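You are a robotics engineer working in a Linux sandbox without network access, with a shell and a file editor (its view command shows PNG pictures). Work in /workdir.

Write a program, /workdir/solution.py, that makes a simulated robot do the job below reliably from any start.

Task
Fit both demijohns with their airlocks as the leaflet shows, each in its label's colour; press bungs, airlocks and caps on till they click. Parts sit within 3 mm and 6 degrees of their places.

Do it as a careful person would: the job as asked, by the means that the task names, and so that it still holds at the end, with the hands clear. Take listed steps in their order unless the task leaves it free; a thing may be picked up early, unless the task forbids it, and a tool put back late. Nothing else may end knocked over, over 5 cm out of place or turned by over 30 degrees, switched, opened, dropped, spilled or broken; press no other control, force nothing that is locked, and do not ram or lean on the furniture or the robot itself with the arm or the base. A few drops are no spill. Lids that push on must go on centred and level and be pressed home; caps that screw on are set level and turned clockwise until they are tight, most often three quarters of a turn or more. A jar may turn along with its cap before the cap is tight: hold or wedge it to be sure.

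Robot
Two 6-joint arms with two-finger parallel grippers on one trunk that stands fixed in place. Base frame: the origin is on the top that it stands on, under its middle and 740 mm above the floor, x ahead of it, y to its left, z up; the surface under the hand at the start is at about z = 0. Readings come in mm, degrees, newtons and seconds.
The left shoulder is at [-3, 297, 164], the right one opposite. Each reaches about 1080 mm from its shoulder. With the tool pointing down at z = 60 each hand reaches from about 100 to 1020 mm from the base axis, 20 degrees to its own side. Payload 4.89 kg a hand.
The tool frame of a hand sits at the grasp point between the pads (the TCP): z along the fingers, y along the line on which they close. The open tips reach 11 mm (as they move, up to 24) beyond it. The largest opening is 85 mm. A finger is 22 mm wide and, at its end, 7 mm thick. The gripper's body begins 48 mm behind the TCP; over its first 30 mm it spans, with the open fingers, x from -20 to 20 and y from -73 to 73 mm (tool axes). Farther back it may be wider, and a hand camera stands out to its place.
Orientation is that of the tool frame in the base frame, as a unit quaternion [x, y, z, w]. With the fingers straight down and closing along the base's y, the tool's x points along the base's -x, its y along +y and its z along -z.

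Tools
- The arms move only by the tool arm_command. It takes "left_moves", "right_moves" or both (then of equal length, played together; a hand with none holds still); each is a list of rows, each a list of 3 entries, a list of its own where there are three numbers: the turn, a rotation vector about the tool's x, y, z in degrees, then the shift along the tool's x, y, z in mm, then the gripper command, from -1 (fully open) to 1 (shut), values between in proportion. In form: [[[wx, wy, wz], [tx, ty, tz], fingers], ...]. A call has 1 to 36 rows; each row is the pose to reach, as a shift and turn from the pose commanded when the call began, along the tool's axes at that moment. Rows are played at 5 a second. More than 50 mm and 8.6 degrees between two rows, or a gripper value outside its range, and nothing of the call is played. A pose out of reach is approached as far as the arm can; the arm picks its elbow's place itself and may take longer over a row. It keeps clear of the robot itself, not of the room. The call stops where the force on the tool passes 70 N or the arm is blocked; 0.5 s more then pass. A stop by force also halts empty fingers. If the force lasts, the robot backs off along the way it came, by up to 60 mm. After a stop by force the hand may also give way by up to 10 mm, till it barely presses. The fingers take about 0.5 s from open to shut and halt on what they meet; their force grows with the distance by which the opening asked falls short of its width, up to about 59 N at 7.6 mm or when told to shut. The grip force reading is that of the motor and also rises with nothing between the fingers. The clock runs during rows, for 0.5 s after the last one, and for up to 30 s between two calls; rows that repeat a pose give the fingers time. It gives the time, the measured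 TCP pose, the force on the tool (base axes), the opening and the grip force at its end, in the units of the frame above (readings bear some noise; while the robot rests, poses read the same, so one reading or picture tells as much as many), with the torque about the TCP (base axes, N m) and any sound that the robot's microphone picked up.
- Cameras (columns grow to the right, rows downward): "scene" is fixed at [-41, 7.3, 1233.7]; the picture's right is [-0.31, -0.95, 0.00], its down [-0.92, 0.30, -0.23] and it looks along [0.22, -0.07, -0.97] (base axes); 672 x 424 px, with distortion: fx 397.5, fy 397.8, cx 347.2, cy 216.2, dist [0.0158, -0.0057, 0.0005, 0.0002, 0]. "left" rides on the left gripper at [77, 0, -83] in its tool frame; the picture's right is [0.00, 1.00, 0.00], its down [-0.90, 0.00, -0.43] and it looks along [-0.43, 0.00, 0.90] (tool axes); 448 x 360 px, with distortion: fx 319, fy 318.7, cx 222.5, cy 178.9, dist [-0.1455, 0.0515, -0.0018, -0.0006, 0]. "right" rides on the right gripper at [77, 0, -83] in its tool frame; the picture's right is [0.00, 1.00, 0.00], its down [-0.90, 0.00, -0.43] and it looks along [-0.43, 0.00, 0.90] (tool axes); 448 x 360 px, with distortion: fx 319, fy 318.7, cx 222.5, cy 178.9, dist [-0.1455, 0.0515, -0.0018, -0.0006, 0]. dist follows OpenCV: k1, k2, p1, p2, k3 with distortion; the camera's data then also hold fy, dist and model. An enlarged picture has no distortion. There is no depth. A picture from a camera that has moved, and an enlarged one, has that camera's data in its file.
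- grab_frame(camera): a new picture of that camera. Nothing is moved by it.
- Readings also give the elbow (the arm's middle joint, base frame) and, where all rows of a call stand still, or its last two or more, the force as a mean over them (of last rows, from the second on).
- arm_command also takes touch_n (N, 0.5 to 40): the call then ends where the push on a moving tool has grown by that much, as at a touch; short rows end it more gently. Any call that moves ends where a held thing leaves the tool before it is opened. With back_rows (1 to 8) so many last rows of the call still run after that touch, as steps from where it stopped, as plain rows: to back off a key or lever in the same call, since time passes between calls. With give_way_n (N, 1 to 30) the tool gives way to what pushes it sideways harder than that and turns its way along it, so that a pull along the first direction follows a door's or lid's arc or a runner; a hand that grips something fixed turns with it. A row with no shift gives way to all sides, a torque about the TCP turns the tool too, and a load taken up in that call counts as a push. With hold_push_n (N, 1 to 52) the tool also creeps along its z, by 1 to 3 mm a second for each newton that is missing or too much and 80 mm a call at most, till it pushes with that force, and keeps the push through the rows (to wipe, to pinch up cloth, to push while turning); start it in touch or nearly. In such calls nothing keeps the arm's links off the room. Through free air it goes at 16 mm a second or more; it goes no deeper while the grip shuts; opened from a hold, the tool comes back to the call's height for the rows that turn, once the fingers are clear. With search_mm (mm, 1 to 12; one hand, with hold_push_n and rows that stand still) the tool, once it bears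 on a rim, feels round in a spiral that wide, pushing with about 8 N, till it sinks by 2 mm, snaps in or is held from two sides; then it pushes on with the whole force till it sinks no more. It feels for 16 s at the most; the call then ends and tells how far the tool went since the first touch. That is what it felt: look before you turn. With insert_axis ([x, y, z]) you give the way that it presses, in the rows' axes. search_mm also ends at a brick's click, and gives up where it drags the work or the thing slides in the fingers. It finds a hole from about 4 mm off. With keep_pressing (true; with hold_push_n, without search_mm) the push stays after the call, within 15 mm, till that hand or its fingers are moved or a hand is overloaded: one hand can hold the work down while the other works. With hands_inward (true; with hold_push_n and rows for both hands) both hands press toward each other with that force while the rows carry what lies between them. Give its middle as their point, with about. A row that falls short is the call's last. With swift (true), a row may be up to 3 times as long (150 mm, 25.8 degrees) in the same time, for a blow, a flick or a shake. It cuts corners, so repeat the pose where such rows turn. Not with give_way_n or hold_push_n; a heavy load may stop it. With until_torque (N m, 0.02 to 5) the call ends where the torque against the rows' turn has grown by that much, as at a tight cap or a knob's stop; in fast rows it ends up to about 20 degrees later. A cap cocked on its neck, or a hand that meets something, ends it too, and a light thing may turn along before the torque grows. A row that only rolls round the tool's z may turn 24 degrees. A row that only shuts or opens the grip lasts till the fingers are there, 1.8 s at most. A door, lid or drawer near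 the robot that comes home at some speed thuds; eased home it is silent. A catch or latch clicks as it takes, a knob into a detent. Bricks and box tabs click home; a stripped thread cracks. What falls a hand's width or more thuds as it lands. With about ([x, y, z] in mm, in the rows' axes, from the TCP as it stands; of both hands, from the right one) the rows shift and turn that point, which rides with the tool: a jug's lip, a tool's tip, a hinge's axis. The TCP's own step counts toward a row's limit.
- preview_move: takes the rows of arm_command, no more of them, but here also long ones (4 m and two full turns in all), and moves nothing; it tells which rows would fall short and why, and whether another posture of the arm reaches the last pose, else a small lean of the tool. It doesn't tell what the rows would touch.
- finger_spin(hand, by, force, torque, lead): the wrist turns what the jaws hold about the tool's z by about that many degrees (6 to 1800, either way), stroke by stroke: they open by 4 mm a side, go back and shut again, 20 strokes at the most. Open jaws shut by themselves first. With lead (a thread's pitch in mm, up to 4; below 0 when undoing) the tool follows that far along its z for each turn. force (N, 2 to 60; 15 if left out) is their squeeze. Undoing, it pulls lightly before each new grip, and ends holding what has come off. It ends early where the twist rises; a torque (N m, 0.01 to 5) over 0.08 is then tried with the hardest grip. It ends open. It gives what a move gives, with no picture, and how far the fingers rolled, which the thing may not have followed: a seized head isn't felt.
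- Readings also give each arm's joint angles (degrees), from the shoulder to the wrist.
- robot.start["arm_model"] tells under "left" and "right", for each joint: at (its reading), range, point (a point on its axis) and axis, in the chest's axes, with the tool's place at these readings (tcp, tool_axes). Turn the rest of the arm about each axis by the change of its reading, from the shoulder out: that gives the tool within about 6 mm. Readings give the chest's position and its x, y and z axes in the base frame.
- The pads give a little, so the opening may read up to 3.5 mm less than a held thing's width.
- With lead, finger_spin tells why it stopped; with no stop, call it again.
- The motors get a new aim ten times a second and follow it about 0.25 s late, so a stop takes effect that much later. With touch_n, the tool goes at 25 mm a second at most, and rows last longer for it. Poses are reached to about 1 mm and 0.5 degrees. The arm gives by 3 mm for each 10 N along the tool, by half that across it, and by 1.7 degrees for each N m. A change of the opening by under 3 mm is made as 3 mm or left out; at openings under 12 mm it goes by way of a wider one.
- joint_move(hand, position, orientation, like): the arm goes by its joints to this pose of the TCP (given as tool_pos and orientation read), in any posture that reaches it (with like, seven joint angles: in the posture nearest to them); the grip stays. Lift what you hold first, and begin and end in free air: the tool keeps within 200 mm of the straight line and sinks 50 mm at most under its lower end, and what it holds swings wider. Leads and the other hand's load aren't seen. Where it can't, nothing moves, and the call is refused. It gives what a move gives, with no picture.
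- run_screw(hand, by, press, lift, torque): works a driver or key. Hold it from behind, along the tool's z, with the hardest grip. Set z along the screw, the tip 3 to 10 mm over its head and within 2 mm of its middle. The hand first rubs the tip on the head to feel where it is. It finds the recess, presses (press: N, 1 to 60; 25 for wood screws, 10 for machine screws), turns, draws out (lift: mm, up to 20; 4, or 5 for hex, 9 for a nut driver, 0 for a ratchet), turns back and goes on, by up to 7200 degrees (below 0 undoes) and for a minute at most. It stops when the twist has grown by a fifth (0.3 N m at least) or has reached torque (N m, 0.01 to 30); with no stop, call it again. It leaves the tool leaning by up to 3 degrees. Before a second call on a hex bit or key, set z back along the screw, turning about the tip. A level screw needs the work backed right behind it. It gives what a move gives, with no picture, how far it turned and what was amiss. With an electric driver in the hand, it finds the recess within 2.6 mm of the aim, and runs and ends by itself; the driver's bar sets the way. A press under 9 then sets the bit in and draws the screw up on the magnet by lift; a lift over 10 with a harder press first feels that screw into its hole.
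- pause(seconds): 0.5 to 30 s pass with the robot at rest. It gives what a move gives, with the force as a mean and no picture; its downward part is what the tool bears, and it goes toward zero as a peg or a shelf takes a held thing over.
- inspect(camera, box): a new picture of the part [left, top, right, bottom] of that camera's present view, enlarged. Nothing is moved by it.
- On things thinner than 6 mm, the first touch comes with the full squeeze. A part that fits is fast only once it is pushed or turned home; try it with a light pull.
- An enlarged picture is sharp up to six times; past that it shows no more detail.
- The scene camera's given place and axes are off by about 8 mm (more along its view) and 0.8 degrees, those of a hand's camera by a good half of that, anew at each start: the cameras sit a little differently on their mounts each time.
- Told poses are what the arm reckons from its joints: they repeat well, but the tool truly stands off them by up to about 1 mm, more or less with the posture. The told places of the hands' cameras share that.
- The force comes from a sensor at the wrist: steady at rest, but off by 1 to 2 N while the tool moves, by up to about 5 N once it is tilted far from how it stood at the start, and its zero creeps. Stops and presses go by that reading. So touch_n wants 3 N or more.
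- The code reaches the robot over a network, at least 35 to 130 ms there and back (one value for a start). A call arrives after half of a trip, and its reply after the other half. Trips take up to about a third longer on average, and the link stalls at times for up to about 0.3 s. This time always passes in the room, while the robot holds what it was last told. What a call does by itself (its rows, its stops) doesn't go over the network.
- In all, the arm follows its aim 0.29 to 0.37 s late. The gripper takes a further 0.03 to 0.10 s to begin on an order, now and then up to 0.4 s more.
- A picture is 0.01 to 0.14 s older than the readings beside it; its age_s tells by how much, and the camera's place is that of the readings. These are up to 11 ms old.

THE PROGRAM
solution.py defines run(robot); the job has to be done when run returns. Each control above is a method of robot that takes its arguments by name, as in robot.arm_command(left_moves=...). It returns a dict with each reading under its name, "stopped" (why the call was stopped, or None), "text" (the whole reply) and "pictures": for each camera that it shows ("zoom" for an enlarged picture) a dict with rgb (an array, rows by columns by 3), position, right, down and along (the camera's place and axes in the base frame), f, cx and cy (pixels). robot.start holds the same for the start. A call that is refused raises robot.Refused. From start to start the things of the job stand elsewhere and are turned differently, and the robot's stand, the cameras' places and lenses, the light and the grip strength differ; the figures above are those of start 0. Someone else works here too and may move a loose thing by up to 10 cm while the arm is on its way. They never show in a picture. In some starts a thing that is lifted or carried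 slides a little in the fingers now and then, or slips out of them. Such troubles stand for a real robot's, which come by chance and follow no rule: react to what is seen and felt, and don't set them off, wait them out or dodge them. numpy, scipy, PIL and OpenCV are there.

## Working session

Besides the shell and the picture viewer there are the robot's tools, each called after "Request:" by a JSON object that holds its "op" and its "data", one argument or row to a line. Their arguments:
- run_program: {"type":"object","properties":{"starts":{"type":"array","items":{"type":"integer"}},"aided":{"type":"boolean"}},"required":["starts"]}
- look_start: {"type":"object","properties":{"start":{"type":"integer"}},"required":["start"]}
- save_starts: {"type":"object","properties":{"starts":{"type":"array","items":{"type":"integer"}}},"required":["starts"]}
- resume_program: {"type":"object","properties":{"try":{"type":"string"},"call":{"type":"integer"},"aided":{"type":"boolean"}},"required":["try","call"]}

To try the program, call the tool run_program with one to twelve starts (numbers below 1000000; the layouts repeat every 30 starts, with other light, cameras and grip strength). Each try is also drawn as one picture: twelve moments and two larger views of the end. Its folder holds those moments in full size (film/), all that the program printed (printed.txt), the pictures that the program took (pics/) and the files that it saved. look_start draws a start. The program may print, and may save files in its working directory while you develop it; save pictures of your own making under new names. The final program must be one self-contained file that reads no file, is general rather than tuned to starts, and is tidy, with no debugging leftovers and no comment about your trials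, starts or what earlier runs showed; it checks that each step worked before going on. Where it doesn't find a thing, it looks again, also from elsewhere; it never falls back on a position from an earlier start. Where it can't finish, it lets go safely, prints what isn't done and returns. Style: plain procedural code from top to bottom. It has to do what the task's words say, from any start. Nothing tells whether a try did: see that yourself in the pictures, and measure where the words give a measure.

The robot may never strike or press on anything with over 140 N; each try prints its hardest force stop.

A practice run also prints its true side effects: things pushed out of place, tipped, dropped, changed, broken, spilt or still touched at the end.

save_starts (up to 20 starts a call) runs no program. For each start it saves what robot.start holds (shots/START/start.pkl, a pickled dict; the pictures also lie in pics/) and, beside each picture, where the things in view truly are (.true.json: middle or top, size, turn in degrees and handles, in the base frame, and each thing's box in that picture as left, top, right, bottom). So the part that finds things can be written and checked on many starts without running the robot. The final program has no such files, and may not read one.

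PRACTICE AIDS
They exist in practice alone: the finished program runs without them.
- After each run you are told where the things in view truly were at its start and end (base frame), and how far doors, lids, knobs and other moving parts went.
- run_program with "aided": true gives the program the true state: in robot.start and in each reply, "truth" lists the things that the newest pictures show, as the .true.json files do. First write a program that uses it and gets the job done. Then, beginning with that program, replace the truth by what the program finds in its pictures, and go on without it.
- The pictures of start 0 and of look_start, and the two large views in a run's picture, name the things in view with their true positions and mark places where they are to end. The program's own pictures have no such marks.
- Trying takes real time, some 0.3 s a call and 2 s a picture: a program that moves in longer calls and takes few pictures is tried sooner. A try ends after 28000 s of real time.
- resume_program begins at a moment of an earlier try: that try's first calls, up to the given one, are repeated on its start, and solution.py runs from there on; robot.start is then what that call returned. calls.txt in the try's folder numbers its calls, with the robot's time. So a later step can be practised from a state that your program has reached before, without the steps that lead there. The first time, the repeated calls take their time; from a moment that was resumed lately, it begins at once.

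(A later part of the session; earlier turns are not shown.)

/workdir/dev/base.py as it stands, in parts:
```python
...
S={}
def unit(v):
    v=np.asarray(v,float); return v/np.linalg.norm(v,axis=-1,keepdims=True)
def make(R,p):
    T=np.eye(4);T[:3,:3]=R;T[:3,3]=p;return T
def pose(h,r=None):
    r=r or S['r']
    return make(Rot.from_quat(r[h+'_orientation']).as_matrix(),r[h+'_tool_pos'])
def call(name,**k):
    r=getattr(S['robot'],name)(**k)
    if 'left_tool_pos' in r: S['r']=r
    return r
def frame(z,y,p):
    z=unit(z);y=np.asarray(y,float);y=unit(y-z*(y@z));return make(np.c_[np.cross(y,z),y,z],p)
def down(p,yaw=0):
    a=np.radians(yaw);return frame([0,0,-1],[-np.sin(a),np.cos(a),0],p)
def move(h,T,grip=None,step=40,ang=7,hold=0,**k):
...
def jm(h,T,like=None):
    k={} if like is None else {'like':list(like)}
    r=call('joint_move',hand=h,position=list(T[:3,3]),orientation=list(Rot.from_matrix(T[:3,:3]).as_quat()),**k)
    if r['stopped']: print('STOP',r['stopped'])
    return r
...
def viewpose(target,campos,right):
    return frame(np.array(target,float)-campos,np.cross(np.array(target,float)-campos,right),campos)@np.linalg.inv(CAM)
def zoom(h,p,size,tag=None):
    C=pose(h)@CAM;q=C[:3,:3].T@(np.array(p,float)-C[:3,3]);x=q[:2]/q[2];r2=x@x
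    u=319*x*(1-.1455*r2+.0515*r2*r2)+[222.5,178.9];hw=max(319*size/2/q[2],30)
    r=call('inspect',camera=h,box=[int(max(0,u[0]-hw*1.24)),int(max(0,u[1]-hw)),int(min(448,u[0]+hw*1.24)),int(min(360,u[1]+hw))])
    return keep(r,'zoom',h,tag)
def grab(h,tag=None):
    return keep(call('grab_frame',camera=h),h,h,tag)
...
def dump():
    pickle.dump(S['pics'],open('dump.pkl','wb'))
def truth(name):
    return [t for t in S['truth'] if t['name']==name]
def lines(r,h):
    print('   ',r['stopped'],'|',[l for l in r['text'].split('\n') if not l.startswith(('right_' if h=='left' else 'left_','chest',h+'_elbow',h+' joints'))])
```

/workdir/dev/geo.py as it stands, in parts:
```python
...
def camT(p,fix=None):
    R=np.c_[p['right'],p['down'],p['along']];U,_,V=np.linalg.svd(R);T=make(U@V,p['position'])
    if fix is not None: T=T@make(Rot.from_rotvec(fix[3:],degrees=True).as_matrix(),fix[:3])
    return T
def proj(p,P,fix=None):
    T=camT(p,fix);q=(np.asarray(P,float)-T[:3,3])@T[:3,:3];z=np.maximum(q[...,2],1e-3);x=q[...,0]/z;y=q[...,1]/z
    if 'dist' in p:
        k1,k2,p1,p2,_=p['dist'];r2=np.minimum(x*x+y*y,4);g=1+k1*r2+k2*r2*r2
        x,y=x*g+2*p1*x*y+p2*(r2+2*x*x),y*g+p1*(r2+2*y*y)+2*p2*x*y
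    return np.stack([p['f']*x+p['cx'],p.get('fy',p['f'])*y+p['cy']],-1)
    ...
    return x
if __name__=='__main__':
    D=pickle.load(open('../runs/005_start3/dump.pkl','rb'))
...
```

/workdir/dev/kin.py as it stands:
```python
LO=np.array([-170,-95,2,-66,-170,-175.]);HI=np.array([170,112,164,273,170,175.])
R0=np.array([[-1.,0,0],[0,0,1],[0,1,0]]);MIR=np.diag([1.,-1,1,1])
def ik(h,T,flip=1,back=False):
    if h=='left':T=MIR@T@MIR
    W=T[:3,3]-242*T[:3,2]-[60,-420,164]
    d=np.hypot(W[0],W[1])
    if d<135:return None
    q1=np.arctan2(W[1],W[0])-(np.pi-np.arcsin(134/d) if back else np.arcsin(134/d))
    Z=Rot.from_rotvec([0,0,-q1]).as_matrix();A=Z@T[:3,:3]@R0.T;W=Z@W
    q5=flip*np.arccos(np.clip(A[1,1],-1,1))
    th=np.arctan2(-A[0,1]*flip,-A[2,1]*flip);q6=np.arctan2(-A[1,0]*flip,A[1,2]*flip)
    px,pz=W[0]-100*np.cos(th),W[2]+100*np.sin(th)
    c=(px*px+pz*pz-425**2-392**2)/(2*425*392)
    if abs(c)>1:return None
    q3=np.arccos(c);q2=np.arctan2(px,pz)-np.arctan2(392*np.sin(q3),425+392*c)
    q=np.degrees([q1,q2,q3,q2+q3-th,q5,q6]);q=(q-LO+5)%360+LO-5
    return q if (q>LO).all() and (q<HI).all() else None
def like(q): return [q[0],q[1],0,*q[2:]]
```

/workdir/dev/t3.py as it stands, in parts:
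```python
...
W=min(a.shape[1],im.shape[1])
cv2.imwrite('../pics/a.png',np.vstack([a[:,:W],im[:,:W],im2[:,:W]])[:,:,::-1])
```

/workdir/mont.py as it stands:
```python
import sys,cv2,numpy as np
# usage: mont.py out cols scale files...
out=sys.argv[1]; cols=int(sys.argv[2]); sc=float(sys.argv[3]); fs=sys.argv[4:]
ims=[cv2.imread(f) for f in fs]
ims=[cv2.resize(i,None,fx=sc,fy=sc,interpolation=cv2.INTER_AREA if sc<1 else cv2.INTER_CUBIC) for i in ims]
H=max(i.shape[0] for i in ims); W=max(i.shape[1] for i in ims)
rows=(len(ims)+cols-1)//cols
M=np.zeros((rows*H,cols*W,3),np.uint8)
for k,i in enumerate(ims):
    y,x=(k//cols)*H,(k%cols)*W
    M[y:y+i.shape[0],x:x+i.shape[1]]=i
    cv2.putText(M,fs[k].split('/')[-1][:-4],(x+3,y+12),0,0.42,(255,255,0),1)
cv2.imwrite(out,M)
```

```bash
cd /workdir/dev; cat > ex2.py <<'EOF'
def run(robot):
    S['robot']=robot;S['r']=robot.start;S['truth']=robot.start['truth']
    try: go()
    finally: dump()
def margin(q): return -1e9 if q is None else min((q-LO).min(),(HI-q).min(),abs(q[4]),150-q[2])
def bestview(h,tg,cp):
    tg=np.array(tg,float);cp=np.array(cp,float);d=unit(tg-cp);r0=unit(np.cross(d,[0,0,1]));c=[]
    for a in range(0,360,15):
        T=viewpose(tg,cp,Rot.from_rotvec(np.radians(a)*d).apply(r0));q=ik(h,T);c.append((min(margin(q),25)-abs((a+180)%360-180)/100,a,T,q))
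    b=max(c,key=lambda x:x[0]);print('view',h,b[0],b[1],b[3]);jm(h,b[2],like(b[3]));call('pause',seconds=0.5)
def show(H,O,s,name,z,yaw=0,under=None):
    c=np.array(truth(name)[0]['centre']);P=np.array([520,s*60,430.])
    jm(H,down([c[0],c[1],300],yaw))
    move(H,down([c[0],c[1],z],yaw),-0.5)
    zoom(H,c,90,name)
    r=move(H,pose(H),1,hold=4);lines(r,H)
    move(H,down([c[0],c[1],350],yaw))
    zoom(H,pose(H)[:3,3]-[0,0,z-c[2]],90,name)
    for T in (down(P,90-s*55),under):
        jm(H,T,like(ik(H,T)));call('pause',seconds=0.5)
        m=(pose(H)@[0,0,z-c[2],1])[:3]
        zoom(O,m,90 if name=='green airlock' else 60,name);grab(O,'grip')
    T=down([c[0],c[1],350],yaw);jm(H,T,like(ik(H,T)))
    move(H,down([c[0],c[1],z+.5],yaw))
    move(H,pose(H),-0.5,hold=3)
    move(H,down([c[0],c[1],350],yaw),-1)
def go():
    L,R='left','right'
    bestview(R,[520,60,420],[400,-110,420])
    U=frame([-.2,-1,-1.0],[1,0,0],[520,75,440])
    if ik(L,U) is None: U=frame([-.2,-1,-1.0],[-1,0,0],[520,75,440])
    show(L,R,1,'red bung',35,0,U)
    show(L,R,1,'bubble cup',42,0,U)
    for yaw in (35,125):
        jm(L,down([560,120,330],yaw))
        for g in (-1,0,1):
            r=move(L,pose(L),g,hold=4);lines(r,L);grab(R,'grip');grab(L,'fing')
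    move(L,pose(L),-1)
    T=down([400,400,450]);jm(L,T,like(ik(L,T)))
    bestview(R,[0,0,100],[150,-250,400]);grab(R,'mast')
    T=down([400,-400,450]);jm(R,T,like(ik(R,T)))
    bestview(L,[520,-60,420],[400,110,420])
    U=frame([-.2,1,-1.0],[1,0,0],[520,-75,440])
    if ik(R,U) is None: U=frame([-.2,1,-1.0],[-1,0,0],[520,-75,440])
    show(R,L,-1,'red airlock cap',24,0,U)
EOF
cat base.py kin.py ex2.py > ../solution.py
```

```text
(no output)
```

Request:
{"op": "run_program", "data": {
  "starts": [3],
  "aided": true
}}

```text
start 3: the program ran to its end; ended at 114 s after 84 calls; force stops 0; side effects: none; picture: runs/006_start3/film.png
truly, at the start (base frame, mm): bubble cup middle [177.0, 234.0, 18.0], turned -120.0 degrees; bubble cup middle [168.0, 77.0, 18.0], turned 132.0 degrees; red bung middle [256.0, 427.0, 15.0], turned 114.0 degrees; red airlock middle [383.0, -160.0, 21.0], turned -138.0 degrees; red airlock cap middle [378.0, -372.0, 6.0], turned 165.0 degrees; green bung middle [210.0, 161.0, 15.0], turned -8.0 degrees; green airlock middle [201.0, -11.0, 18.0], turned -15.0 degrees; green airlock cap middle [203.0, -373.0, 6.0], turned 53.0 degrees; airlock leaflet middle [601.0, 317.0, 133.0], turned -69.0 degrees; airlock block middle [310.0, -230.0, 14.0], turned -90.0 degrees; bung block middle [310.0, 290.0, 10.0], turned -90.0 degrees
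truly, at the end (base frame, mm): bubble cup middle [177.0, 234.0, 18.0], turned -120.0 degrees; bubble cup middle [168.0, 77.0, 18.0], turned 132.0 degrees; red bung middle [256.0, 427.0, 15.0], turned 114.0 degrees; red airlock middle [383.0, -160.0, 21.0], turned -138.0 degrees; red airlock cap middle [377.0, -373.0, 6.0], turned 166.0 degrees; green bung middle [210.0, 161.0, 15.0], turned -8.0 degrees; green airlock middle [201.0, -11.0, 18.0], turned -15.0 degrees; green airlock cap middle [203.0, -373.0, 6.0], turned 53.0 degrees; airlock block middle [310.0, -230.0, 14.0], turned -90.0 degrees
_contact_force: [0.0, 0.3, 0.1]', 'left_mean force: [-0.11, 0.19, 0.21]', 'left_wrist_torque: [-0.06, 0.01, 0.02]', 'left_grip_width: 85.2', 'left_finger_force: 0.0', 'left_joint angles: [17.6, 10.1, 0.0, 81.5, 91.8, 89.9, 52.6]']
    None | ['clock: 57.8', 'left_tool_pos: [560.0, 120.1, 329.8]', 'left_orientation: [-0.301, 0.954, -0.002, 0.001]', 'left_contact_force: [-0.1, 0.1, 0.1]', 'left_mean force: [-0.15, 0.19, 0.21]', 'left_wrist_torque: [-0.02, 0.01, 0.02]', 'left_grip_width: 42.0', 'left_finger_force: 0.1', 'left_joint angles: [17.6, 10.1, 0.0, 81.5, 91.8, 89.9, 52.7]']
    None | ['clock: 59.8', 'left_tool_pos: [560.0, 120.1, 329.8]', 'left_orientation: [-0.301, 0.954, -0.002, 0.001]', 'left_contact_force: [-0.1, 0.2, 0.1]', 'left_mean force: [-0.17, 0.18, 0.22]', 'left_wrist_torque: [-0.04, 0.01, 0.02]', 'left_grip_width: 0.0', 'left_finger_force: 32.9', 'left_joint angles: [17.6, 10.1, 0.0, 81.5, 91.8, 89.9, 52.6]']
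    None | ['clock: 65.0', 'left_tool_pos: [560.1, 120.1, 329.7]', 'left_orientation: [0.887, -0.461, 0.0, -0.001]', 'left_contact_force: [-0.5, 0.0, 0.3]', 'left_mean force: [-0.32, -0.01, 0.45]', 'left_wrist_torque: [-0.02, -0.07, 0.02]', 'left_grip_width: 85.2', 'left_finger_force: 0.0', 'left_joint angles: [17.7, 10.2, 0.0, 81.3, 91.6, 90.1, 142.8]']
    None | ['clock: 67.1', 'left_tool_pos: [560.1, 120.1, 329.7]', 'left_orientation: [0.887, -0.461, 0.0, -0.001]', 'left_contact_force: [-0.4, 0.0, 0.4]', 'left_mean force: [-0.37, 0.02, 0.43]', 'left_wrist_torque: [-0.01, -0.06, 0.02]', 'left_grip_width: 42.8', 'left_finger_force: 0.0', 'left_joint angles: [17.7, 10.2, 0.0, 81.3, 91.6, 90.1, 142.8]']
    None | ['clock: 69.2', 'left_tool_pos: [560.1, 120.1, 329.7]', 'left_orientation: [0.887, -0.461, 0.0, -0.001]', 'left_contact_force: [-0.4, -0.1, 0.4]', 'left_mean force: [-0.36, 0.03, 0.45]', 'left_wrist_torque: [0.0, -0.06, 0.02]', 'left_grip_width: 0.0', 'left_finger_force: 37.0', 'left_joint angles: [17.7, 10.2, 0.0, 81.3, 91.6, 90.1, 142.8]']
view right 24.55 315 [ -9.49 -29.44 124.64  34.35  63.42 -19.18]
view left 23.65 135 [  4.67  -8.57 119.79 159.9   27.41   9.96]
    None | ['clock: 91.1', 'right_tool_pos: [377.7, -373.0, 24.7]', 'right_orientation: [0.0, 1.0, 0.001, 0.0]', 'right_contact_force: [0.0, 0.5, 0.1]', 'right_mean force: [-0.01, 0.38, 0.22]', 'right_wrist_torque: [-0.07, -0.01, 0.0]', 'right_grip_width: 41.2', 'right_finger_force: 45.3', 'right_joint angles: [-16.3, -4.5, 0.0, 149.5, 145.0, 89.9, -16.4]']
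```

```bash
cd /workdir; grep -o "grip_width: [0-9.]*', '[a-z]*_finger_force: [0-9.]*" runs/006_start3/printed.txt | head -3; ls runs/006_start3/pics/*.png | wc -l;  python3 mont.py pics/a.png 4 0.8 $(ls runs/006_start3/pics/*_zoom.png )
```

```text
grip_width: 0.0', 'left_finger_force: 36.7
grip_width: 0.0', 'left_finger_force: 34.1
grip_width: 85.2', 'left_finger_force: 0.0
34
```

View /workdir/pics/a.png

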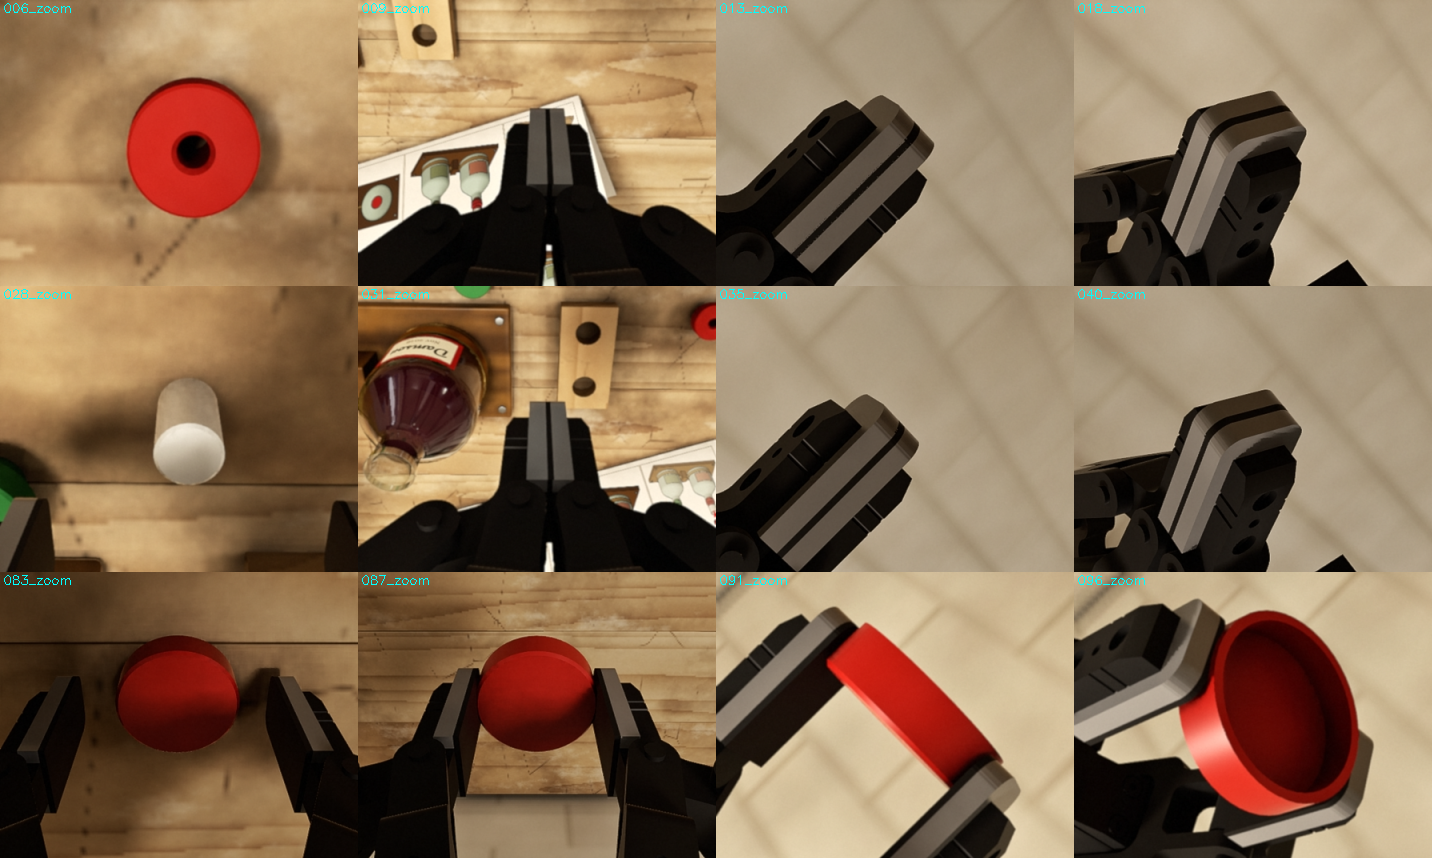

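```bash
cd /workdir; cut -c1-420 runs/006_start3/printed.txt | head -8; head -12 runs/006_start3/calls.txt; python3 mont.py pics/a.png 4 0.8 $(ls runs/006_start3/pics/*_{left,right}.png | grep -v 000_ | sort | tail -16)
```

```text
view right 23.65 135 [ 31.24 -10.47 124.51 186.28  85.29 -49.43]
    None | ['clock: 9.1', 'left_tool_pos: [256.0, 427.1, 294.9]', 'left_orientation: [0.0, 1.0, 0.0, 0.001]', 'left_contact_force: [-0.1, -0.1, 0.7]', 'left_mean force: [0.03, 0.01, 0.58]', 'left_wrist_torque: [0.03, -0.01, 0.0]', 'left_grip_width: 0.0', 'left_finger_force: 36.7', 'left_joint angles: [-45.3, -51.7, 0.0, 125.5, 73.8, 89.9, -45.3]']
    None | ['clock: 32.1', 'left_tool_pos: [176.5, 233.4, 89.9]', 'left_orientation: [0.001, 1.0, -0.002, 0.001]', 'left_contact_force: [0.2, 0.0, 0.7]', 'left_mean force: [0.1, 0.1, 0.76]', 'left_wrist_torque: [0.0, 0.03, 0.03]', 'left_grip_width: 0.0', 'left_finger_force: 34.1', 'left_joint angles: [20.3, -43.5, 0.0, 154.5, 111.1, 89.8, 20.2]']
    None | ['clock: 55.7', 'left_tool_pos: [560.0, 120.1, 329.8]', 'left_orientation: [-0.301, 0.954, -0.002, 0.001]', 'left_contact_force: [0.0, 0.3, 0.1]', 'left_mean force: [-0.11, 0.19, 0.21]', 'left_wrist_torque: [-0.06, 0.01, 0.02]', 'left_grip_width: 85.2', 'left_finger_force: 0.0', 'left_joint angles: [17.6, 10.1, 0.0, 81.5, 91.8, 89.9, 52.6]']
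    None | ['clock: 57.8', 'left_tool_pos: [560.0, 120.1, 329.8]', 'left_orientation: [-0.301, 0.954, -0.002, 0.001]', 'left_contact_force: [-0.1, 0.1, 0.1]', 'left_mean force: [-0.15, 0.19, 0.21]', 'left_wrist_torque: [-0.02, 0.01, 0.02]', 'left_grip_width: 42.0', 'left_finger_force: 0.1', 'left_joint angles: [17.6, 10.1, 0.0, 81.5, 91.8, 89.9, 52.7]']
    None | ['clock: 59.8', 'left_tool_pos: [560.0, 120.1, 329.8]', 'left_orientation: [-0.301, 0.954, -0.002, 0.001]', 'left_contact_force: [-0.1, 0.2, 0.1]', 'left_mean force: [-0.17, 0.18, 0.22]', 'left_wrist_torque: [-0.04, 0.01, 0.02]', 'left_grip_width: 0.0', 'left_finger_force: 32.9', 'left_joint angles: [17.6, 10.1, 0.0, 81.5, 91.8, 89.9, 52.6]']
    None | ['clock: 65.0', 'left_tool_pos: [560.1, 120.1, 329.7]', 'left_orientation: [0.887, -0.461, 0.0, -0.001]', 'left_contact_force: [-0.5, 0.0, 0.3]', 'left_mean force: [-0.32, -0.01, 0.45]', 'left_wrist_torque: [-0.02, -0.07, 0.02]', 'left_grip_width: 85.2', 'left_finger_force: 0.0', 'left_joint angles: [17.7, 10.2, 0.0, 81.3, 91.6, 90.1, 142.8]']
    None | ['clock: 67.1', 'left_tool_pos: [560.1, 120.1, 329.7]', 'left_orientation: [0.887, -0.461, 0.0, -0.001]', 'left_contact_force: [-0.4, 0.0, 0.4]', 'left_mean force: [-0.37, 0.02, 0.43]', 'left_wrist_torque: [-0.01, -0.06, 0.02]', 'left_grip_width: 42.8', 'left_finger_force: 0.0', 'left_joint angles: [17.7, 10.2, 0.0, 81.3, 91.6, 90.1, 142.8]']
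1 2.9 s joint_move
2 4.0 s pause
3 5.9 s joint_move
4 6.9 s arm_command
5 6.9 s inspect
6 9.1 s arm_command
7 10.2 s arm_command
8 10.3 s inspect
9 13.3 s joint_move
10 14.4 s pause
11 14.4 s inspect
12 14.5 s grab_frame
```

View /workdir/pics/a.png

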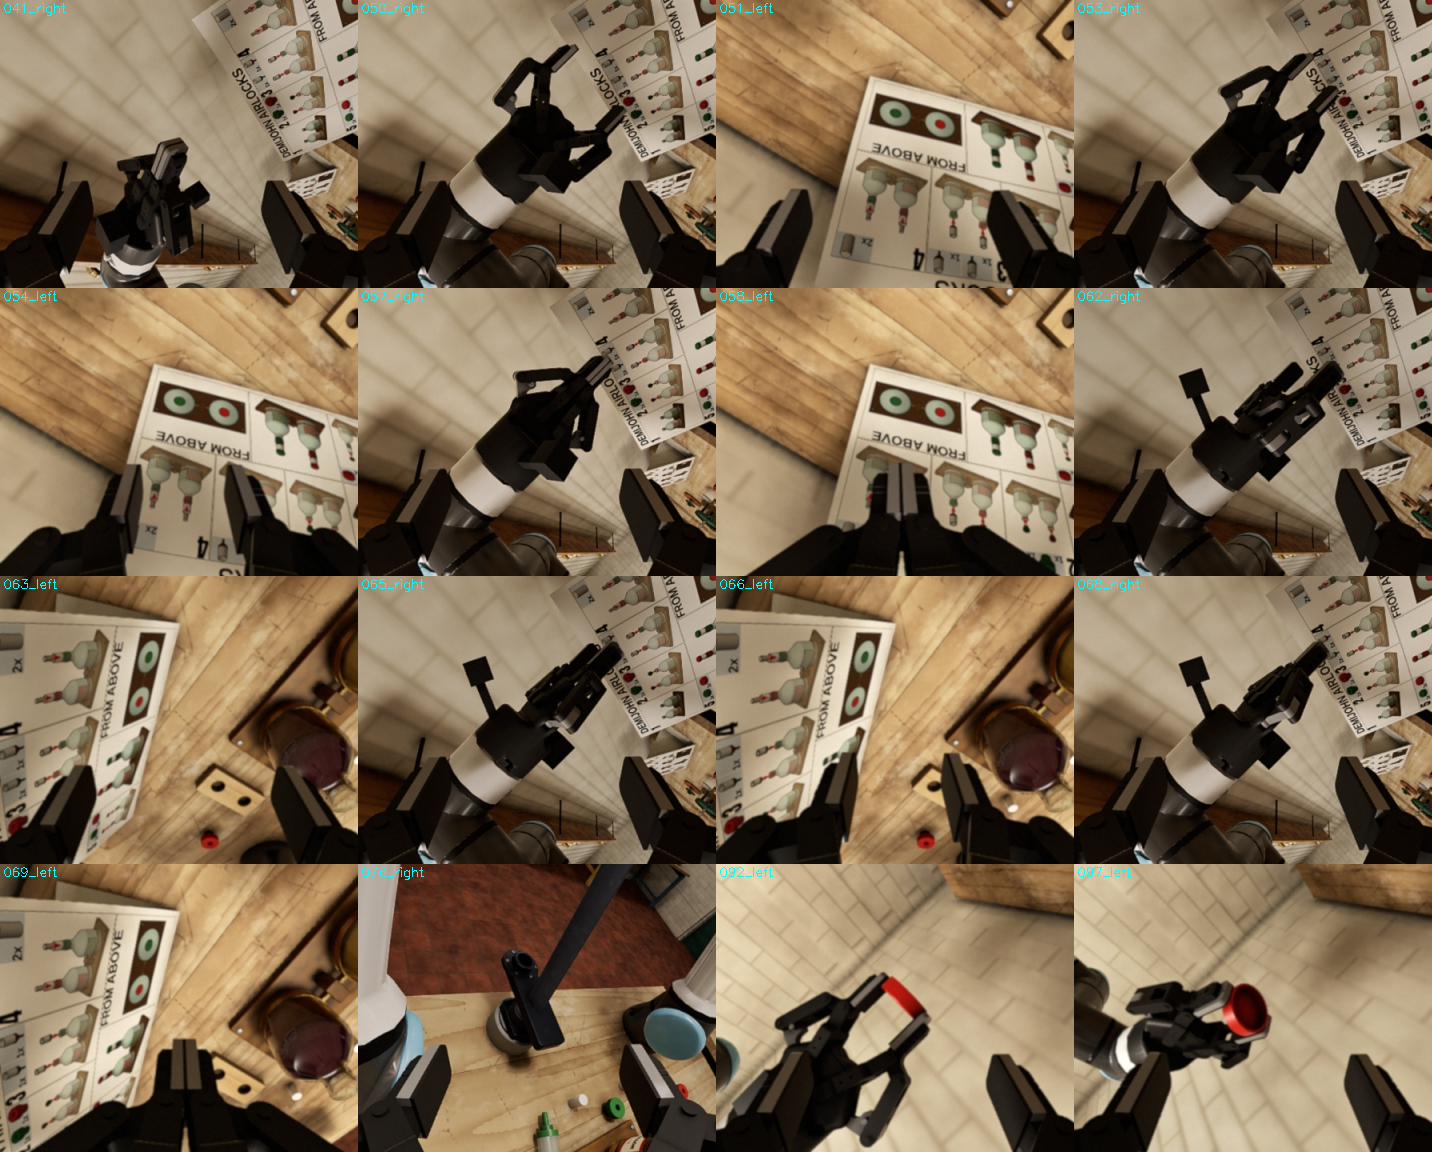

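```bash
cd /workdir/dev; cat > t5.py <<'EOF'
from geo import *
D=pickle.load(open('../runs/006_start3/dump.pkl','rb'))
fix=np.array([0.26,4.08,-5.09,-0.12,0.24,-0.01])
ps=[p for p in D if p['hand']=='right' and p['tag']=='grip']
out=[]
for p,ax in ((ps[4],1),(ps[5],1),(ps[6],1),(ps[7],0)):
    T=p['left'];res=0.6;r=105;z0,z1=-290,40
    print((np.linalg.inv(T)@camT(p,fix))[:3,3])
    Z,Sx=np.meshgrid(np.arange(z0,z1,res),np.arange(-r,r,res),indexing='ij')
    uv=proj(p,T[:3,3]+Sx[...,None]*T[:3,ax]+Z[...,None]*T[:3,2],fix).astype(np.float32)
    im=(255*(cv2.remap(p['rgb'],uv[...,0],uv[...,1],cv2.INTER_CUBIC)/255)**0.5).astype(np.uint8)
    for z in range(-280,40,20):
        y=int((z-z0)/res);cv2.line(im,(0,y),(12,y),(0,0,255),1);cv2.putText(im,str(z),(14,y+4),0,0.35,(0,0,255))
    for x in range(-100,101,20):
        u=int((x+r)/res);cv2.line(im,(u,im.shape[0]-10),(u,im.shape[0]),(0,0,255),1);cv2.putText(im,str(x),(u-8,im.shape[0]-14),0,0.35,(0,0,255))
    out.append(im)
cv2.imwrite('../pics/a.png',np.hstack(out)[:,:,::-1])
EOF
python3 t5.py
cat > ex3.py <<'EOF'
def run(robot):
    S['robot']=robot;S['r']=robot.start
    def pv(h,Ts):
        T0=pose(h);rows=[]
        for T in Ts:
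            D=np.linalg.inv(T0)@T;rows.append([list(Rot.from_matrix(D[:3,:3]).as_rotvec(degrees=True)),list(D[:3,3]),-1])
        return robot.preview_move(**{h+'_moves':rows})['text']
    import time
    for p in ([256,427],[177,234],[100,147],[121,296]):
        for yaw in (0,90,-90,170):
            t=time.time()
            print(p,yaw,pv('left',[down([400,300,400],yaw/2),down(p+[400],yaw)]+[down(p+[z],yaw) for z in (300,200,100,30)]),round(time.time()-t,2))
EOF
cat base.py kin.py ex3.py > ../solution.py
```

```text
[268.85 -96.21 -92.17]
[268.83 -96.35 -92.17]
[268.83 -96.35 -92.17]
[ 95.55 268.9  -93.07]
```

View /workdir/pics/a.png

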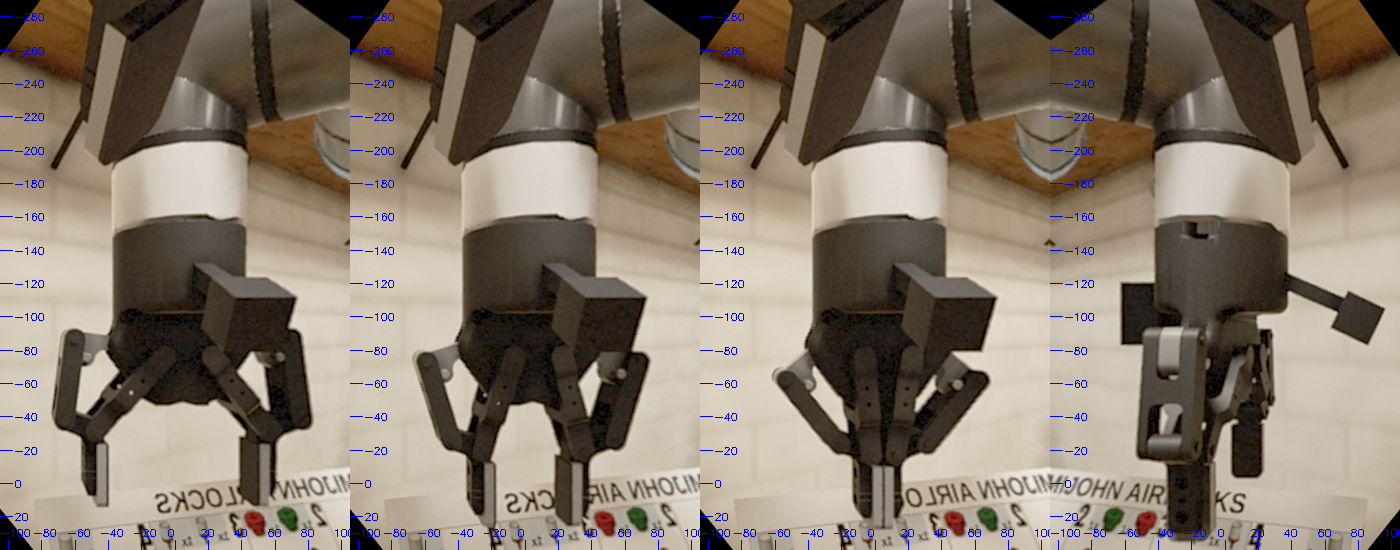

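Request:
{"op": "run_program", "data": {
  "starts": [3]
}}

```text
start 3: the program ran to its end; ended at 1 s after 16 calls; force stops 0; side effects: none; picture: runs/007_start3/film.png
truly, at the start (base frame, mm): bubble cup middle [177.0, 234.0, 18.0], turned -120.0 degrees; bubble cup middle [168.0, 77.0, 18.0], turned 132.0 degrees; red bung middle [256.0, 427.0, 15.0], turned 114.0 degrees; red airlock middle [383.0, -160.0, 21.0], turned -138.0 degrees; red airlock cap middle [378.0, -372.0, 6.0], turned 165.0 degrees; green bung middle [210.0, 161.0, 15.0], turned -8.0 degrees; green airlock middle [201.0, -11.0, 18.0], turned -15.0 degrees; green airlock cap middle [203.0, -373.0, 6.0], turned 53.0 degrees; airlock leaflet middle [601.0, 317.0, 133.0], turned -69.0 degrees; airlock block middle [310.0, -230.0, 14.0], turned -90.0 degrees; bung block middle [310.0, 290.0, 10.0], turned -90.0 degrees
truly, at the end (base frame, mm): bubble cup middle [177.0, 234.0, 18.0], turned -120.0 degrees; bubble cup middle [168.0, 77.0, 18.0], turned 132.0 degrees; red bung middle [256.0, 427.0, 15.0], turned 114.0 degrees; red airlock middle [383.0, -160.0, 21.0], turned -138.0 degrees; red airlock cap middle [378.0, -372.0, 6.0], turned 165.0 degrees; green bung middle [210.0, 161.0, 15.0], turned -8.0 degrees; green airlock middle [201.0, -11.0, 18.0], turned -15.0 degrees; green airlock cap middle [203.0, -373.0, 6.0], turned 53.0 degrees; airlock leaflet middle [601.0, 317.0, 133.0], turned -69.0 degrees; airlock block middle [310.0, -230.0, 14.0], turned -90.0 degrees; bung block middle [310.0, 290.0, 10.0], turned -90.0 degrees
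he last pose) 0.17
[256, 427] 170 left hand would fall short: row 4, 5, 6 (row 4: the arm would meet the robot's body; short by 96.0 mm and 0.0 degrees; another posture of the arm reaches the last pose) 0.18
[177, 234] 0 left hand would fall short: row 6 (row 6: the arm would meet the robot's body; short by 60.0 mm and 0.0 degrees; no clear posture reaches the last pose from here; it does with the tool turned by [0.0, 15.0, 0.0] degrees about the base axes) 0.14
[177, 234] 90 left hand would fall short: row 6 (row 6: the arm would meet the robot's body; short by 28.0 mm and 0.0 degrees; no clear posture reaches the last pose from here; it does with the tool turned by [0.0, -15.0, 0.0] degrees about the base axes) 0.13
[177, 234] -90 left hand would fall short: row 6 (row 6: the arm would meet the robot's body; short by 28.0 mm and 0.0 degrees; no clear posture reaches the last pose from here; it does with the tool turned by [0.0, 15.0, 0.0] degrees about the base axes) 0.13
[177, 234] 170 left hand would fall short: row 2, 3, 4, 5, 6 (row 2: joint 6 at its end (1 is at the shoulder); short by 27.0 mm and 9.0 degrees; no clear posture reaches the last pose from here; it does with the tool turned by [15.0, -3.0, 0.0] degrees about the base axes) 0.15
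[100, 147] 0 every row is in reach 0.1
[100, 147] 90 every row is in reach 0.1
[100, 147] -90 every row is in reach 0.1
[100, 147] 170 left hand would fall short: row 2, 3, 4, 5, 6 (row 2: joint 6 at its end (1 is at the shoulder); short by 98.0 mm and 25.0 degrees; another posture of the arm reaches the last pose) 0.13
[121, 296] 0 left hand would fall short: row 4, 5, 6 (row 4: the arm would meet the robot's body; short by 49.0 mm and 0.0 degrees; no clear posture reaches the last pose from here) 0.29
[121, 296] 90 left hand would fall short: row 4, 5, 6 (row 4: the arm would meet the robot's body; short by 65.0 mm and 0.0 degrees; no clear posture reaches the last pose from here; it does with the tool turned by [30.0, 0.0, 0.0] degrees about the base axes) 0.32
[121, 296] -90 left hand would fall short: row 4, 5, 6 (row 4: the arm would meet the robot's body; short by 65.0 mm and 0.0 degrees; no clear posture reaches the last pose from here; it does with the tool turned by [30.0, 0.0, 0.0] degrees about the base axes) 0.32
[121, 296] 170 left hand would fall short: row 4, 5, 6 (row 4: the arm would meet the robot's body; short by 52.0 mm and 0.0 degrees; no clear posture reaches the last pose from here) 0.34
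```

```bash
cd /workdir/dev; cat > ex4.py <<'EOF'
def run(robot):
    S['robot']=robot;S['r']=robot.start
    rng=np.random.default_rng(0);out=[]
    def pv(h,Ts):
        T0=pose(h);rows=[]
        for T in Ts:
            D=np.linalg.inv(T0)@T;rows.append([list(Rot.from_matrix(D[:3,:3]).as_rotvec(degrees=True)),list(D[:3,3]),-1])
        return robot.preview_move(**{h+'_moves':rows})['text']
    jm('right',down([450,-700,450],-30))
    for flip in (1,-1):
        T=down([380,250,230 if flip<0 else 400]) if flip>0 else frame([-.5,0.3,-1],[0,1,0],[450,200,330])
        q=ik('left',T,flip)
        if q is None: T=frame([-.5,0.3,-1],[0,-1,0],[450,200,330]);q=ik('left',T,flip)
        print(q);jm('left',T,like(q));print(S['r']['left_joint angles'])
        T0=pose('left');n=0
        while n<(1100 if flip>0 else 400):
            p=np.array([rng.uniform(-30,350),rng.uniform(-300,620),rng.choice([rng.uniform(15,60),rng.uniform(15,400)])])
            tilt=rng.choice([0,rng.uniform(0,50),rng.uniform(0,95)]);az=rng.uniform(0,6.283)
            R=Rot.from_rotvec(np.radians(tilt)*np.array([np.cos(az),np.sin(az),0])).as_matrix()@down(p,rng.uniform(-180,180))[:3,:3]
            T2=make(R,p);T1=make(R,[430,220,max(p[2],150)])
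            w=Rot.from_matrix(T0[:3,:3].T@R).as_rotvec()
            path=[make(T0[:3,:3]@Rot.from_rotvec(w*f).as_matrix(),T0[:3,3]*(1-f)+T1[:3,3]*f) for f in np.linspace(0,1,9)]+[make(R,T1[:3,3]*(1-f)+p*f) for f in np.linspace(0,1,12)]
            qs=[ik('left',T,flip) for T in path]
            if any(q is None for q in qs) or abs(np.diff(qs,axis=0)).max()>45: continue
            n+=1;out.append((flip,T1,T2,pv('left',[T1,T2])))
    pickle.dump(out,open('pv.pkl','wb'))
EOF
cat base.py kin.py ex4.py > ../solution.py
```

```text
(no output)
```

Request:
{"op": "run_program", "data": {
  "starts": [3],
  "aided": true
}}

```text
start 3: the program ran to its end; ended at 113 s after 1503 calls; force stops 0; side effects: none; picture: runs/008_start3/film.png
truly, at the start (base frame, mm): bubble cup middle [177.0, 234.0, 18.0], turned -120.0 degrees; bubble cup middle [168.0, 77.0, 18.0], turned 132.0 degrees; red bung middle [256.0, 427.0, 15.0], turned 114.0 degrees; red airlock middle [383.0, -160.0, 21.0], turned -138.0 degrees; red airlock cap middle [378.0, -372.0, 6.0], turned 165.0 degrees; green bung middle [210.0, 161.0, 15.0], turned -8.0 degrees; green airlock middle [201.0, -11.0, 18.0], turned -15.0 degrees; green airlock cap middle [203.0, -373.0, 6.0], turned 53.0 degrees; airlock leaflet middle [601.0, 317.0, 133.0], turned -69.0 degrees; airlock block middle [310.0, -230.0, 14.0], turned -90.0 degrees; bung block middle [310.0, 290.0, 10.0], turned -90.0 degrees
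truly, at the end (base frame, mm): bubble cup middle [177.0, 234.0, 18.0], turned -120.0 degrees; bubble cup middle [168.0, 77.0, 18.0], turned 132.0 degrees; red bung middle [256.0, 427.0, 15.0], turned 114.0 degrees; red airlock middle [383.0, -160.0, 21.0], turned -138.0 degrees; red airlock cap middle [378.0, -372.0, 6.0], turned 165.0 degrees; green bung middle [210.0, 161.0, 15.0], turned -8.0 degrees; green airlock middle [201.0, -11.0, 18.0], turned -15.0 degrees; airlock leaflet middle [601.0, 317.0, 133.0], turned -69.0 degrees; bung block middle [310.0, 290.0, 10.0], turned -90.0 degrees
[  6.28 -20.27  98.59  78.33  90.     6.28]
[6.4, -20.4, 0.0, 98.7, 78.6, 90.1, 6.5]
[  16.15   35.9    56.78  243.27  -97.4  -165.47]
[16.1, 35.9, 0.0, 56.7, 243.4, -97.3, -165.7]
```

```bash
cd /workdir/dev; cat > t6.py <<'EOF'
from base import *
import re,collections
exec(open('kin.py').read())
D=pickle.load(open('../runs/008_start3/pv.pkl','rb'))
print(collections.Counter(re.sub(r'[-\d.]+','#',d[3]).split(';')[0]+str(d[0]) for d in D).most_common())
def links(h,q):
    q=np.radians(q);Z=Rot.from_rotvec([0,0,q[0]]).as_matrix()
    u=np.array([np.sin(q[1]),0,np.cos(q[1])]);f=np.array([np.sin(q[1]+q[2]),0,np.cos(q[1]+q[2])]);th=q[1]+q[2]-q[3];w=np.array([np.cos(th),0,-np.sin(th)]);Y=np.array([0,1.,0])
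    R=(Rot.from_rotvec([0,th,0])*Rot.from_rotvec([-q[4],0,0])*Rot.from_rotvec([0,q[5],0])).as_matrix()@R0
    E=425*u;W1=E+392*f;W=W1+134*Y+100*w;z=R[:,2];tcp=W+242*z
    C={'base':([0,0,-164],[0,0,20]),'sh':(38*Y,158*Y),'up':(138*Y,138*Y+400*u),'elb':(E+27*Y,E+147*Y),'fore':(E+7*Y+10*f,E+7*Y+390*f),'w1':(W1-13*Y,W1+127*Y),'w2':(W1+134*Y-20*w,W),'w3':(W-20*z,W+60*z),'body':(W+90*z,W+160*z),
       'cam':(tcp+R@[85,0,-100],)*2,'box':(tcp+R@[-48,0,-102],)*2,'knuck':(tcp+R@[0,-60,-70],tcp+R@[0,60,-70]),'tips':(tcp+R@[0,-48,0],tcp+R@[0,48,0])}
    M=np.array([1,-1 if h=='left' else 1,1])
    return {k:(np.array(v,float)@Z.T+[60,-420,164])*M for k,v in C.items()}
def dseg(a,b):
    t=np.linspace(0,1,41)[:,None];A=a[0]+t*(a[1]-a[0]);B=b[0]+t*(b[1]-b[0]);return np.linalg.norm(A[:,None]-B[None],axis=2).min()
RAD={'base':60,'sh':60,'up':50,'elb':55,'fore':38,'w1':40,'w2':40,'w3':40,'body':38,'cam':18,'box':20,'knuck':18,'tips':12,'mast':40,'pole':20,'plate':25}
Rr=links('right',ik('right',down([450,-700,450],-30)))
def gaps(q):
    L=links('left',q);o={}
    for a in ('w1','w2','w3','body','cam','box','knuck','tips','fore'):
        for b in ('base','sh','up','fore'):
            if a==b or (a=='fore' and b!='base') or (b=='fore' and a in('w1','w2')):continue
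            o[a+'-'+b]=dseg(L[a],L[b])-RAD[a]-RAD[b]
        for b,s in (('mast',[[0,0,0],[0,0,60]]),('plate',[[-70,0,115],[70,0,115]]),('pole',[[0,0,120],[-330,0,1000]])):
            o[a+'-'+b]=dseg(L[a],np.array(s,float))-RAD[a]-RAD[b]
        for b in ('base','sh','up'): o[a+'-R'+b]=dseg(L[a],Rr[b])-RAD[a]-RAD[b]
    return o
if __name__=='__main__':
  G=collections.defaultdict(list);F=collections.defaultdict(list)
  for flip,T1,T2,tx in D:
    m=re.search(r'short: row 2 \(row 2: (.*?); short by ([\d.]+) mm and ([\d.]+)',tx)
    if m:
        T=T2.copy();T[:3,3]+=unit(T1[:3,3]-T2[:3,3])*float(m[2]);q=ik('left',T,flip)
        if q is None: continue
        o=gaps(q);k=min(o,key=o.get);G[m[1][-12:]+' '+k].append(round(o[k]))
    elif tx.startswith('every'):
        o=gaps(ik('left',T2,flip));k=min(o,key=o.get)
        if o[k]<35:F[k].append(round(o[k]))
  for k in sorted(G):print(k,len(G[k]),np.percentile(G[k],[0,10,50,90,100]))
  for k in sorted(F):print('free',k,sorted(F[k])[:8])
EOF
python3 t6.py
```

```text
[('every row is in reach1', 793), ('every row is in reach-1', 294), ("left hand would fall short: row # (row #: the arm would meet the robot's body1", 190), ('left hand would fall short: row # (row #: the arm would meet the other arm1', 107), ('left hand would fall short: row # (row #: the arm would meet the other arm-1', 49), ("left hand would fall short: row #, # (row #: the arm would meet the robot's body-1", 32), ("left hand would fall short: row # (row #: the arm would meet the robot's body-1", 25), ("left hand would fall short: row #, # (row #: the arm would meet the robot's body1", 10)]
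he other arm box-Rsh 17 [-3.  -0.4  6.  14.  14. ]
he other arm box-Rup 7 [-3.   4.8 16.  25.4 32. ]
he other arm box-fore 1 [-20. -20. -20. -20. -20.]
he other arm cam-Rsh 10 [ 0.   1.8  6.5 16.5 21. ]
he other arm cam-Rup 6 [-9.  -6.  22.5 37.5 43. ]
he other arm cam-fore 1 [-9. -9. -9. -9. -9.]
he other arm knuck-Rsh 25 [ 5.   6.8 13.  20.  30. ]
he other arm knuck-Rup 6 [ 2.  11.5 24.  32.5 35. ]
he other arm tips-Rsh 5 [ 6.  15.2 32.  37.2 38. ]
he other arm tips-Rup 2 [ 4.   6.5 16.5 26.5 29. ]
he other arm tips-plate 3 [ 2.   2.   2.  16.4 20. ]
he other arm w2-Rsh 10 [ 0.   0.9  6.  13.1 14. ]
he other arm w2-Rup 11 [-2.  0.  9. 45. 51.]
he other arm w2-plate 1 [-6. -6. -6. -6. -6.]
he other arm w3-Rsh 7 [ 8.   8.6 21.  34.6 37. ]
he other arm w3-Rup 20 [ 1.   1.9 18.5 38.1 58. ]
he other arm w3-fore 24 [32.  48.3 49.  49.  50. ]
robot's body body-plate 23 [-48.  -39.6 -18.   -0.6   6. ]
robot's body box-fore 1 [-21. -21. -21. -21. -21.]
robot's body box-plate 4 [-15.  -13.5  -6.5   4.    7. ]
robot's body box-pole 1 [-12. -12. -12. -12. -12.]
robot's body box-sh 3 [27.  27.4 29.  32.2 33. ]
robot's body cam-fore 1 [27. 27. 27. 27. 27.]
robot's body cam-plate 3 [-32.  -30.4 -24.  -23.2 -23. ]
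robot's body cam-pole 1 [1. 1. 1. 1. 1.]
robot's body cam-sh 21 [ 7. 16. 22. 26. 34.]
robot's body cam-up 1 [22. 22. 22. 22. 22.]
robot's body fore-pole 1 [56. 56. 56. 56. 56.]
robot's body knuck-Rbase 1 [30. 30. 30. 30. 30.]
robot's body knuck-base 1 [33. 33. 33. 33. 33.]
robot's body knuck-fore 2 [ 7.   9.7 20.5 31.3 34. ]
robot's body knuck-plate 17 [-41.  -34.4 -19.   -8.4   3. ]
robot's body knuck-sh 25 [10.  19.4 29.  36.6 61. ]
robot's body knuck-up 1 [2. 2. 2. 2. 2.]
robot's body tips-base 5 [20. 20. 31. 46. 46.]
robot's body tips-mast 3 [-7.  -6.8 -6.   6.8 10. ]
robot's body tips-plate 8 [-30.  -25.8 -15.    2.3  10. ]
robot's body tips-pole 2 [ 5.   6.4 12.  17.6 19. ]
robot's body tips-sh 23 [11.  14.2 21.  34.4 76. ]
robot's body tips-up 11 [-3.  0. 13. 26. 32.]
robot's body w1-base 1 [37. 37. 37. 37. 37.]
robot's body w2-plate 2 [-61.  -56.3 -37.5 -18.7 -14. ]
robot's body w2-pole 5 [ 3.   3.8 10.  17.6 22. ]
robot's body w2-sh 2 [33. 33. 33. 33. 33.]
robot's body w2-up 31 [27. 29. 33. 36. 37.]
robot's body w3-fore 3 [81.  81.6 84.  84.8 85. ]
robot's body w3-plate 2 [-17.  -13.2   2.   17.2  21. ]
robot's body w3-pole 4 [ 2.   4.1 16.  42.6 51. ]
free body-Rsh [18]
free body-fore [9, 19]
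free body-plate [-43, -31, -21, -19, -14, -11, 7, 10]
free box-Rbase [35]
free box-Rsh [14, 22, 29, 32]
free box-Rup [24, 27]
free box-fore [-8, -3, -2, 4, 12, 15, 18, 21]
free box-plate [-30, -14, -4, -2, 2, 5, 9, 10]
free box-sh [13]
free box-up [17]
free cam-Rsh [7, 16, 18, 23, 26, 31]
free cam-Rup [6, 13, 27, 28, 29, 33, 35]
free cam-fore [9, 9, 9, 11, 17, 27]
free cam-plate [-22, -8, -2, 1, 8, 11, 15, 17]
free cam-pole [19, 23]
free cam-sh [26]
free knuck-Rbase [27]
free knuck-Rsh [7, 15, 17, 18, 19, 25, 27, 27]
free knuck-Rup [6, 13, 23, 24, 33]
free knuck-fore [11, 21]
free knuck-mast [8, 9]
free knuck-plate [-21, -13, -10, -7, -2, -1, 3, 10]
free knuck-sh [17, 32, 32]
free tips-Rup [26]
free tips-mast [6]
free tips-plate [-23, -13, -12, -1, -1, 8, 22, 34]
free tips-pole [19, 20, 24, 28, 29]
free tips-up [9, 12, 23, 24, 24, 27, 27, 31]
free w2-Rsh [25]
free w2-Rup [20, 27]
free w2-plate [-4, 4, 18, 28]
free w2-pole [5, 22, 23, 26, 28, 30, 30, 34]
free w2-up [31, 33, 33]
free w3-Rsh [26, 35]
free w3-Rup [21, 22, 34]
free w3-fore [25, 29, 32, 33, 33, 34, 34]
free w3-plate [9]
free w3-pole [12, 21]
```

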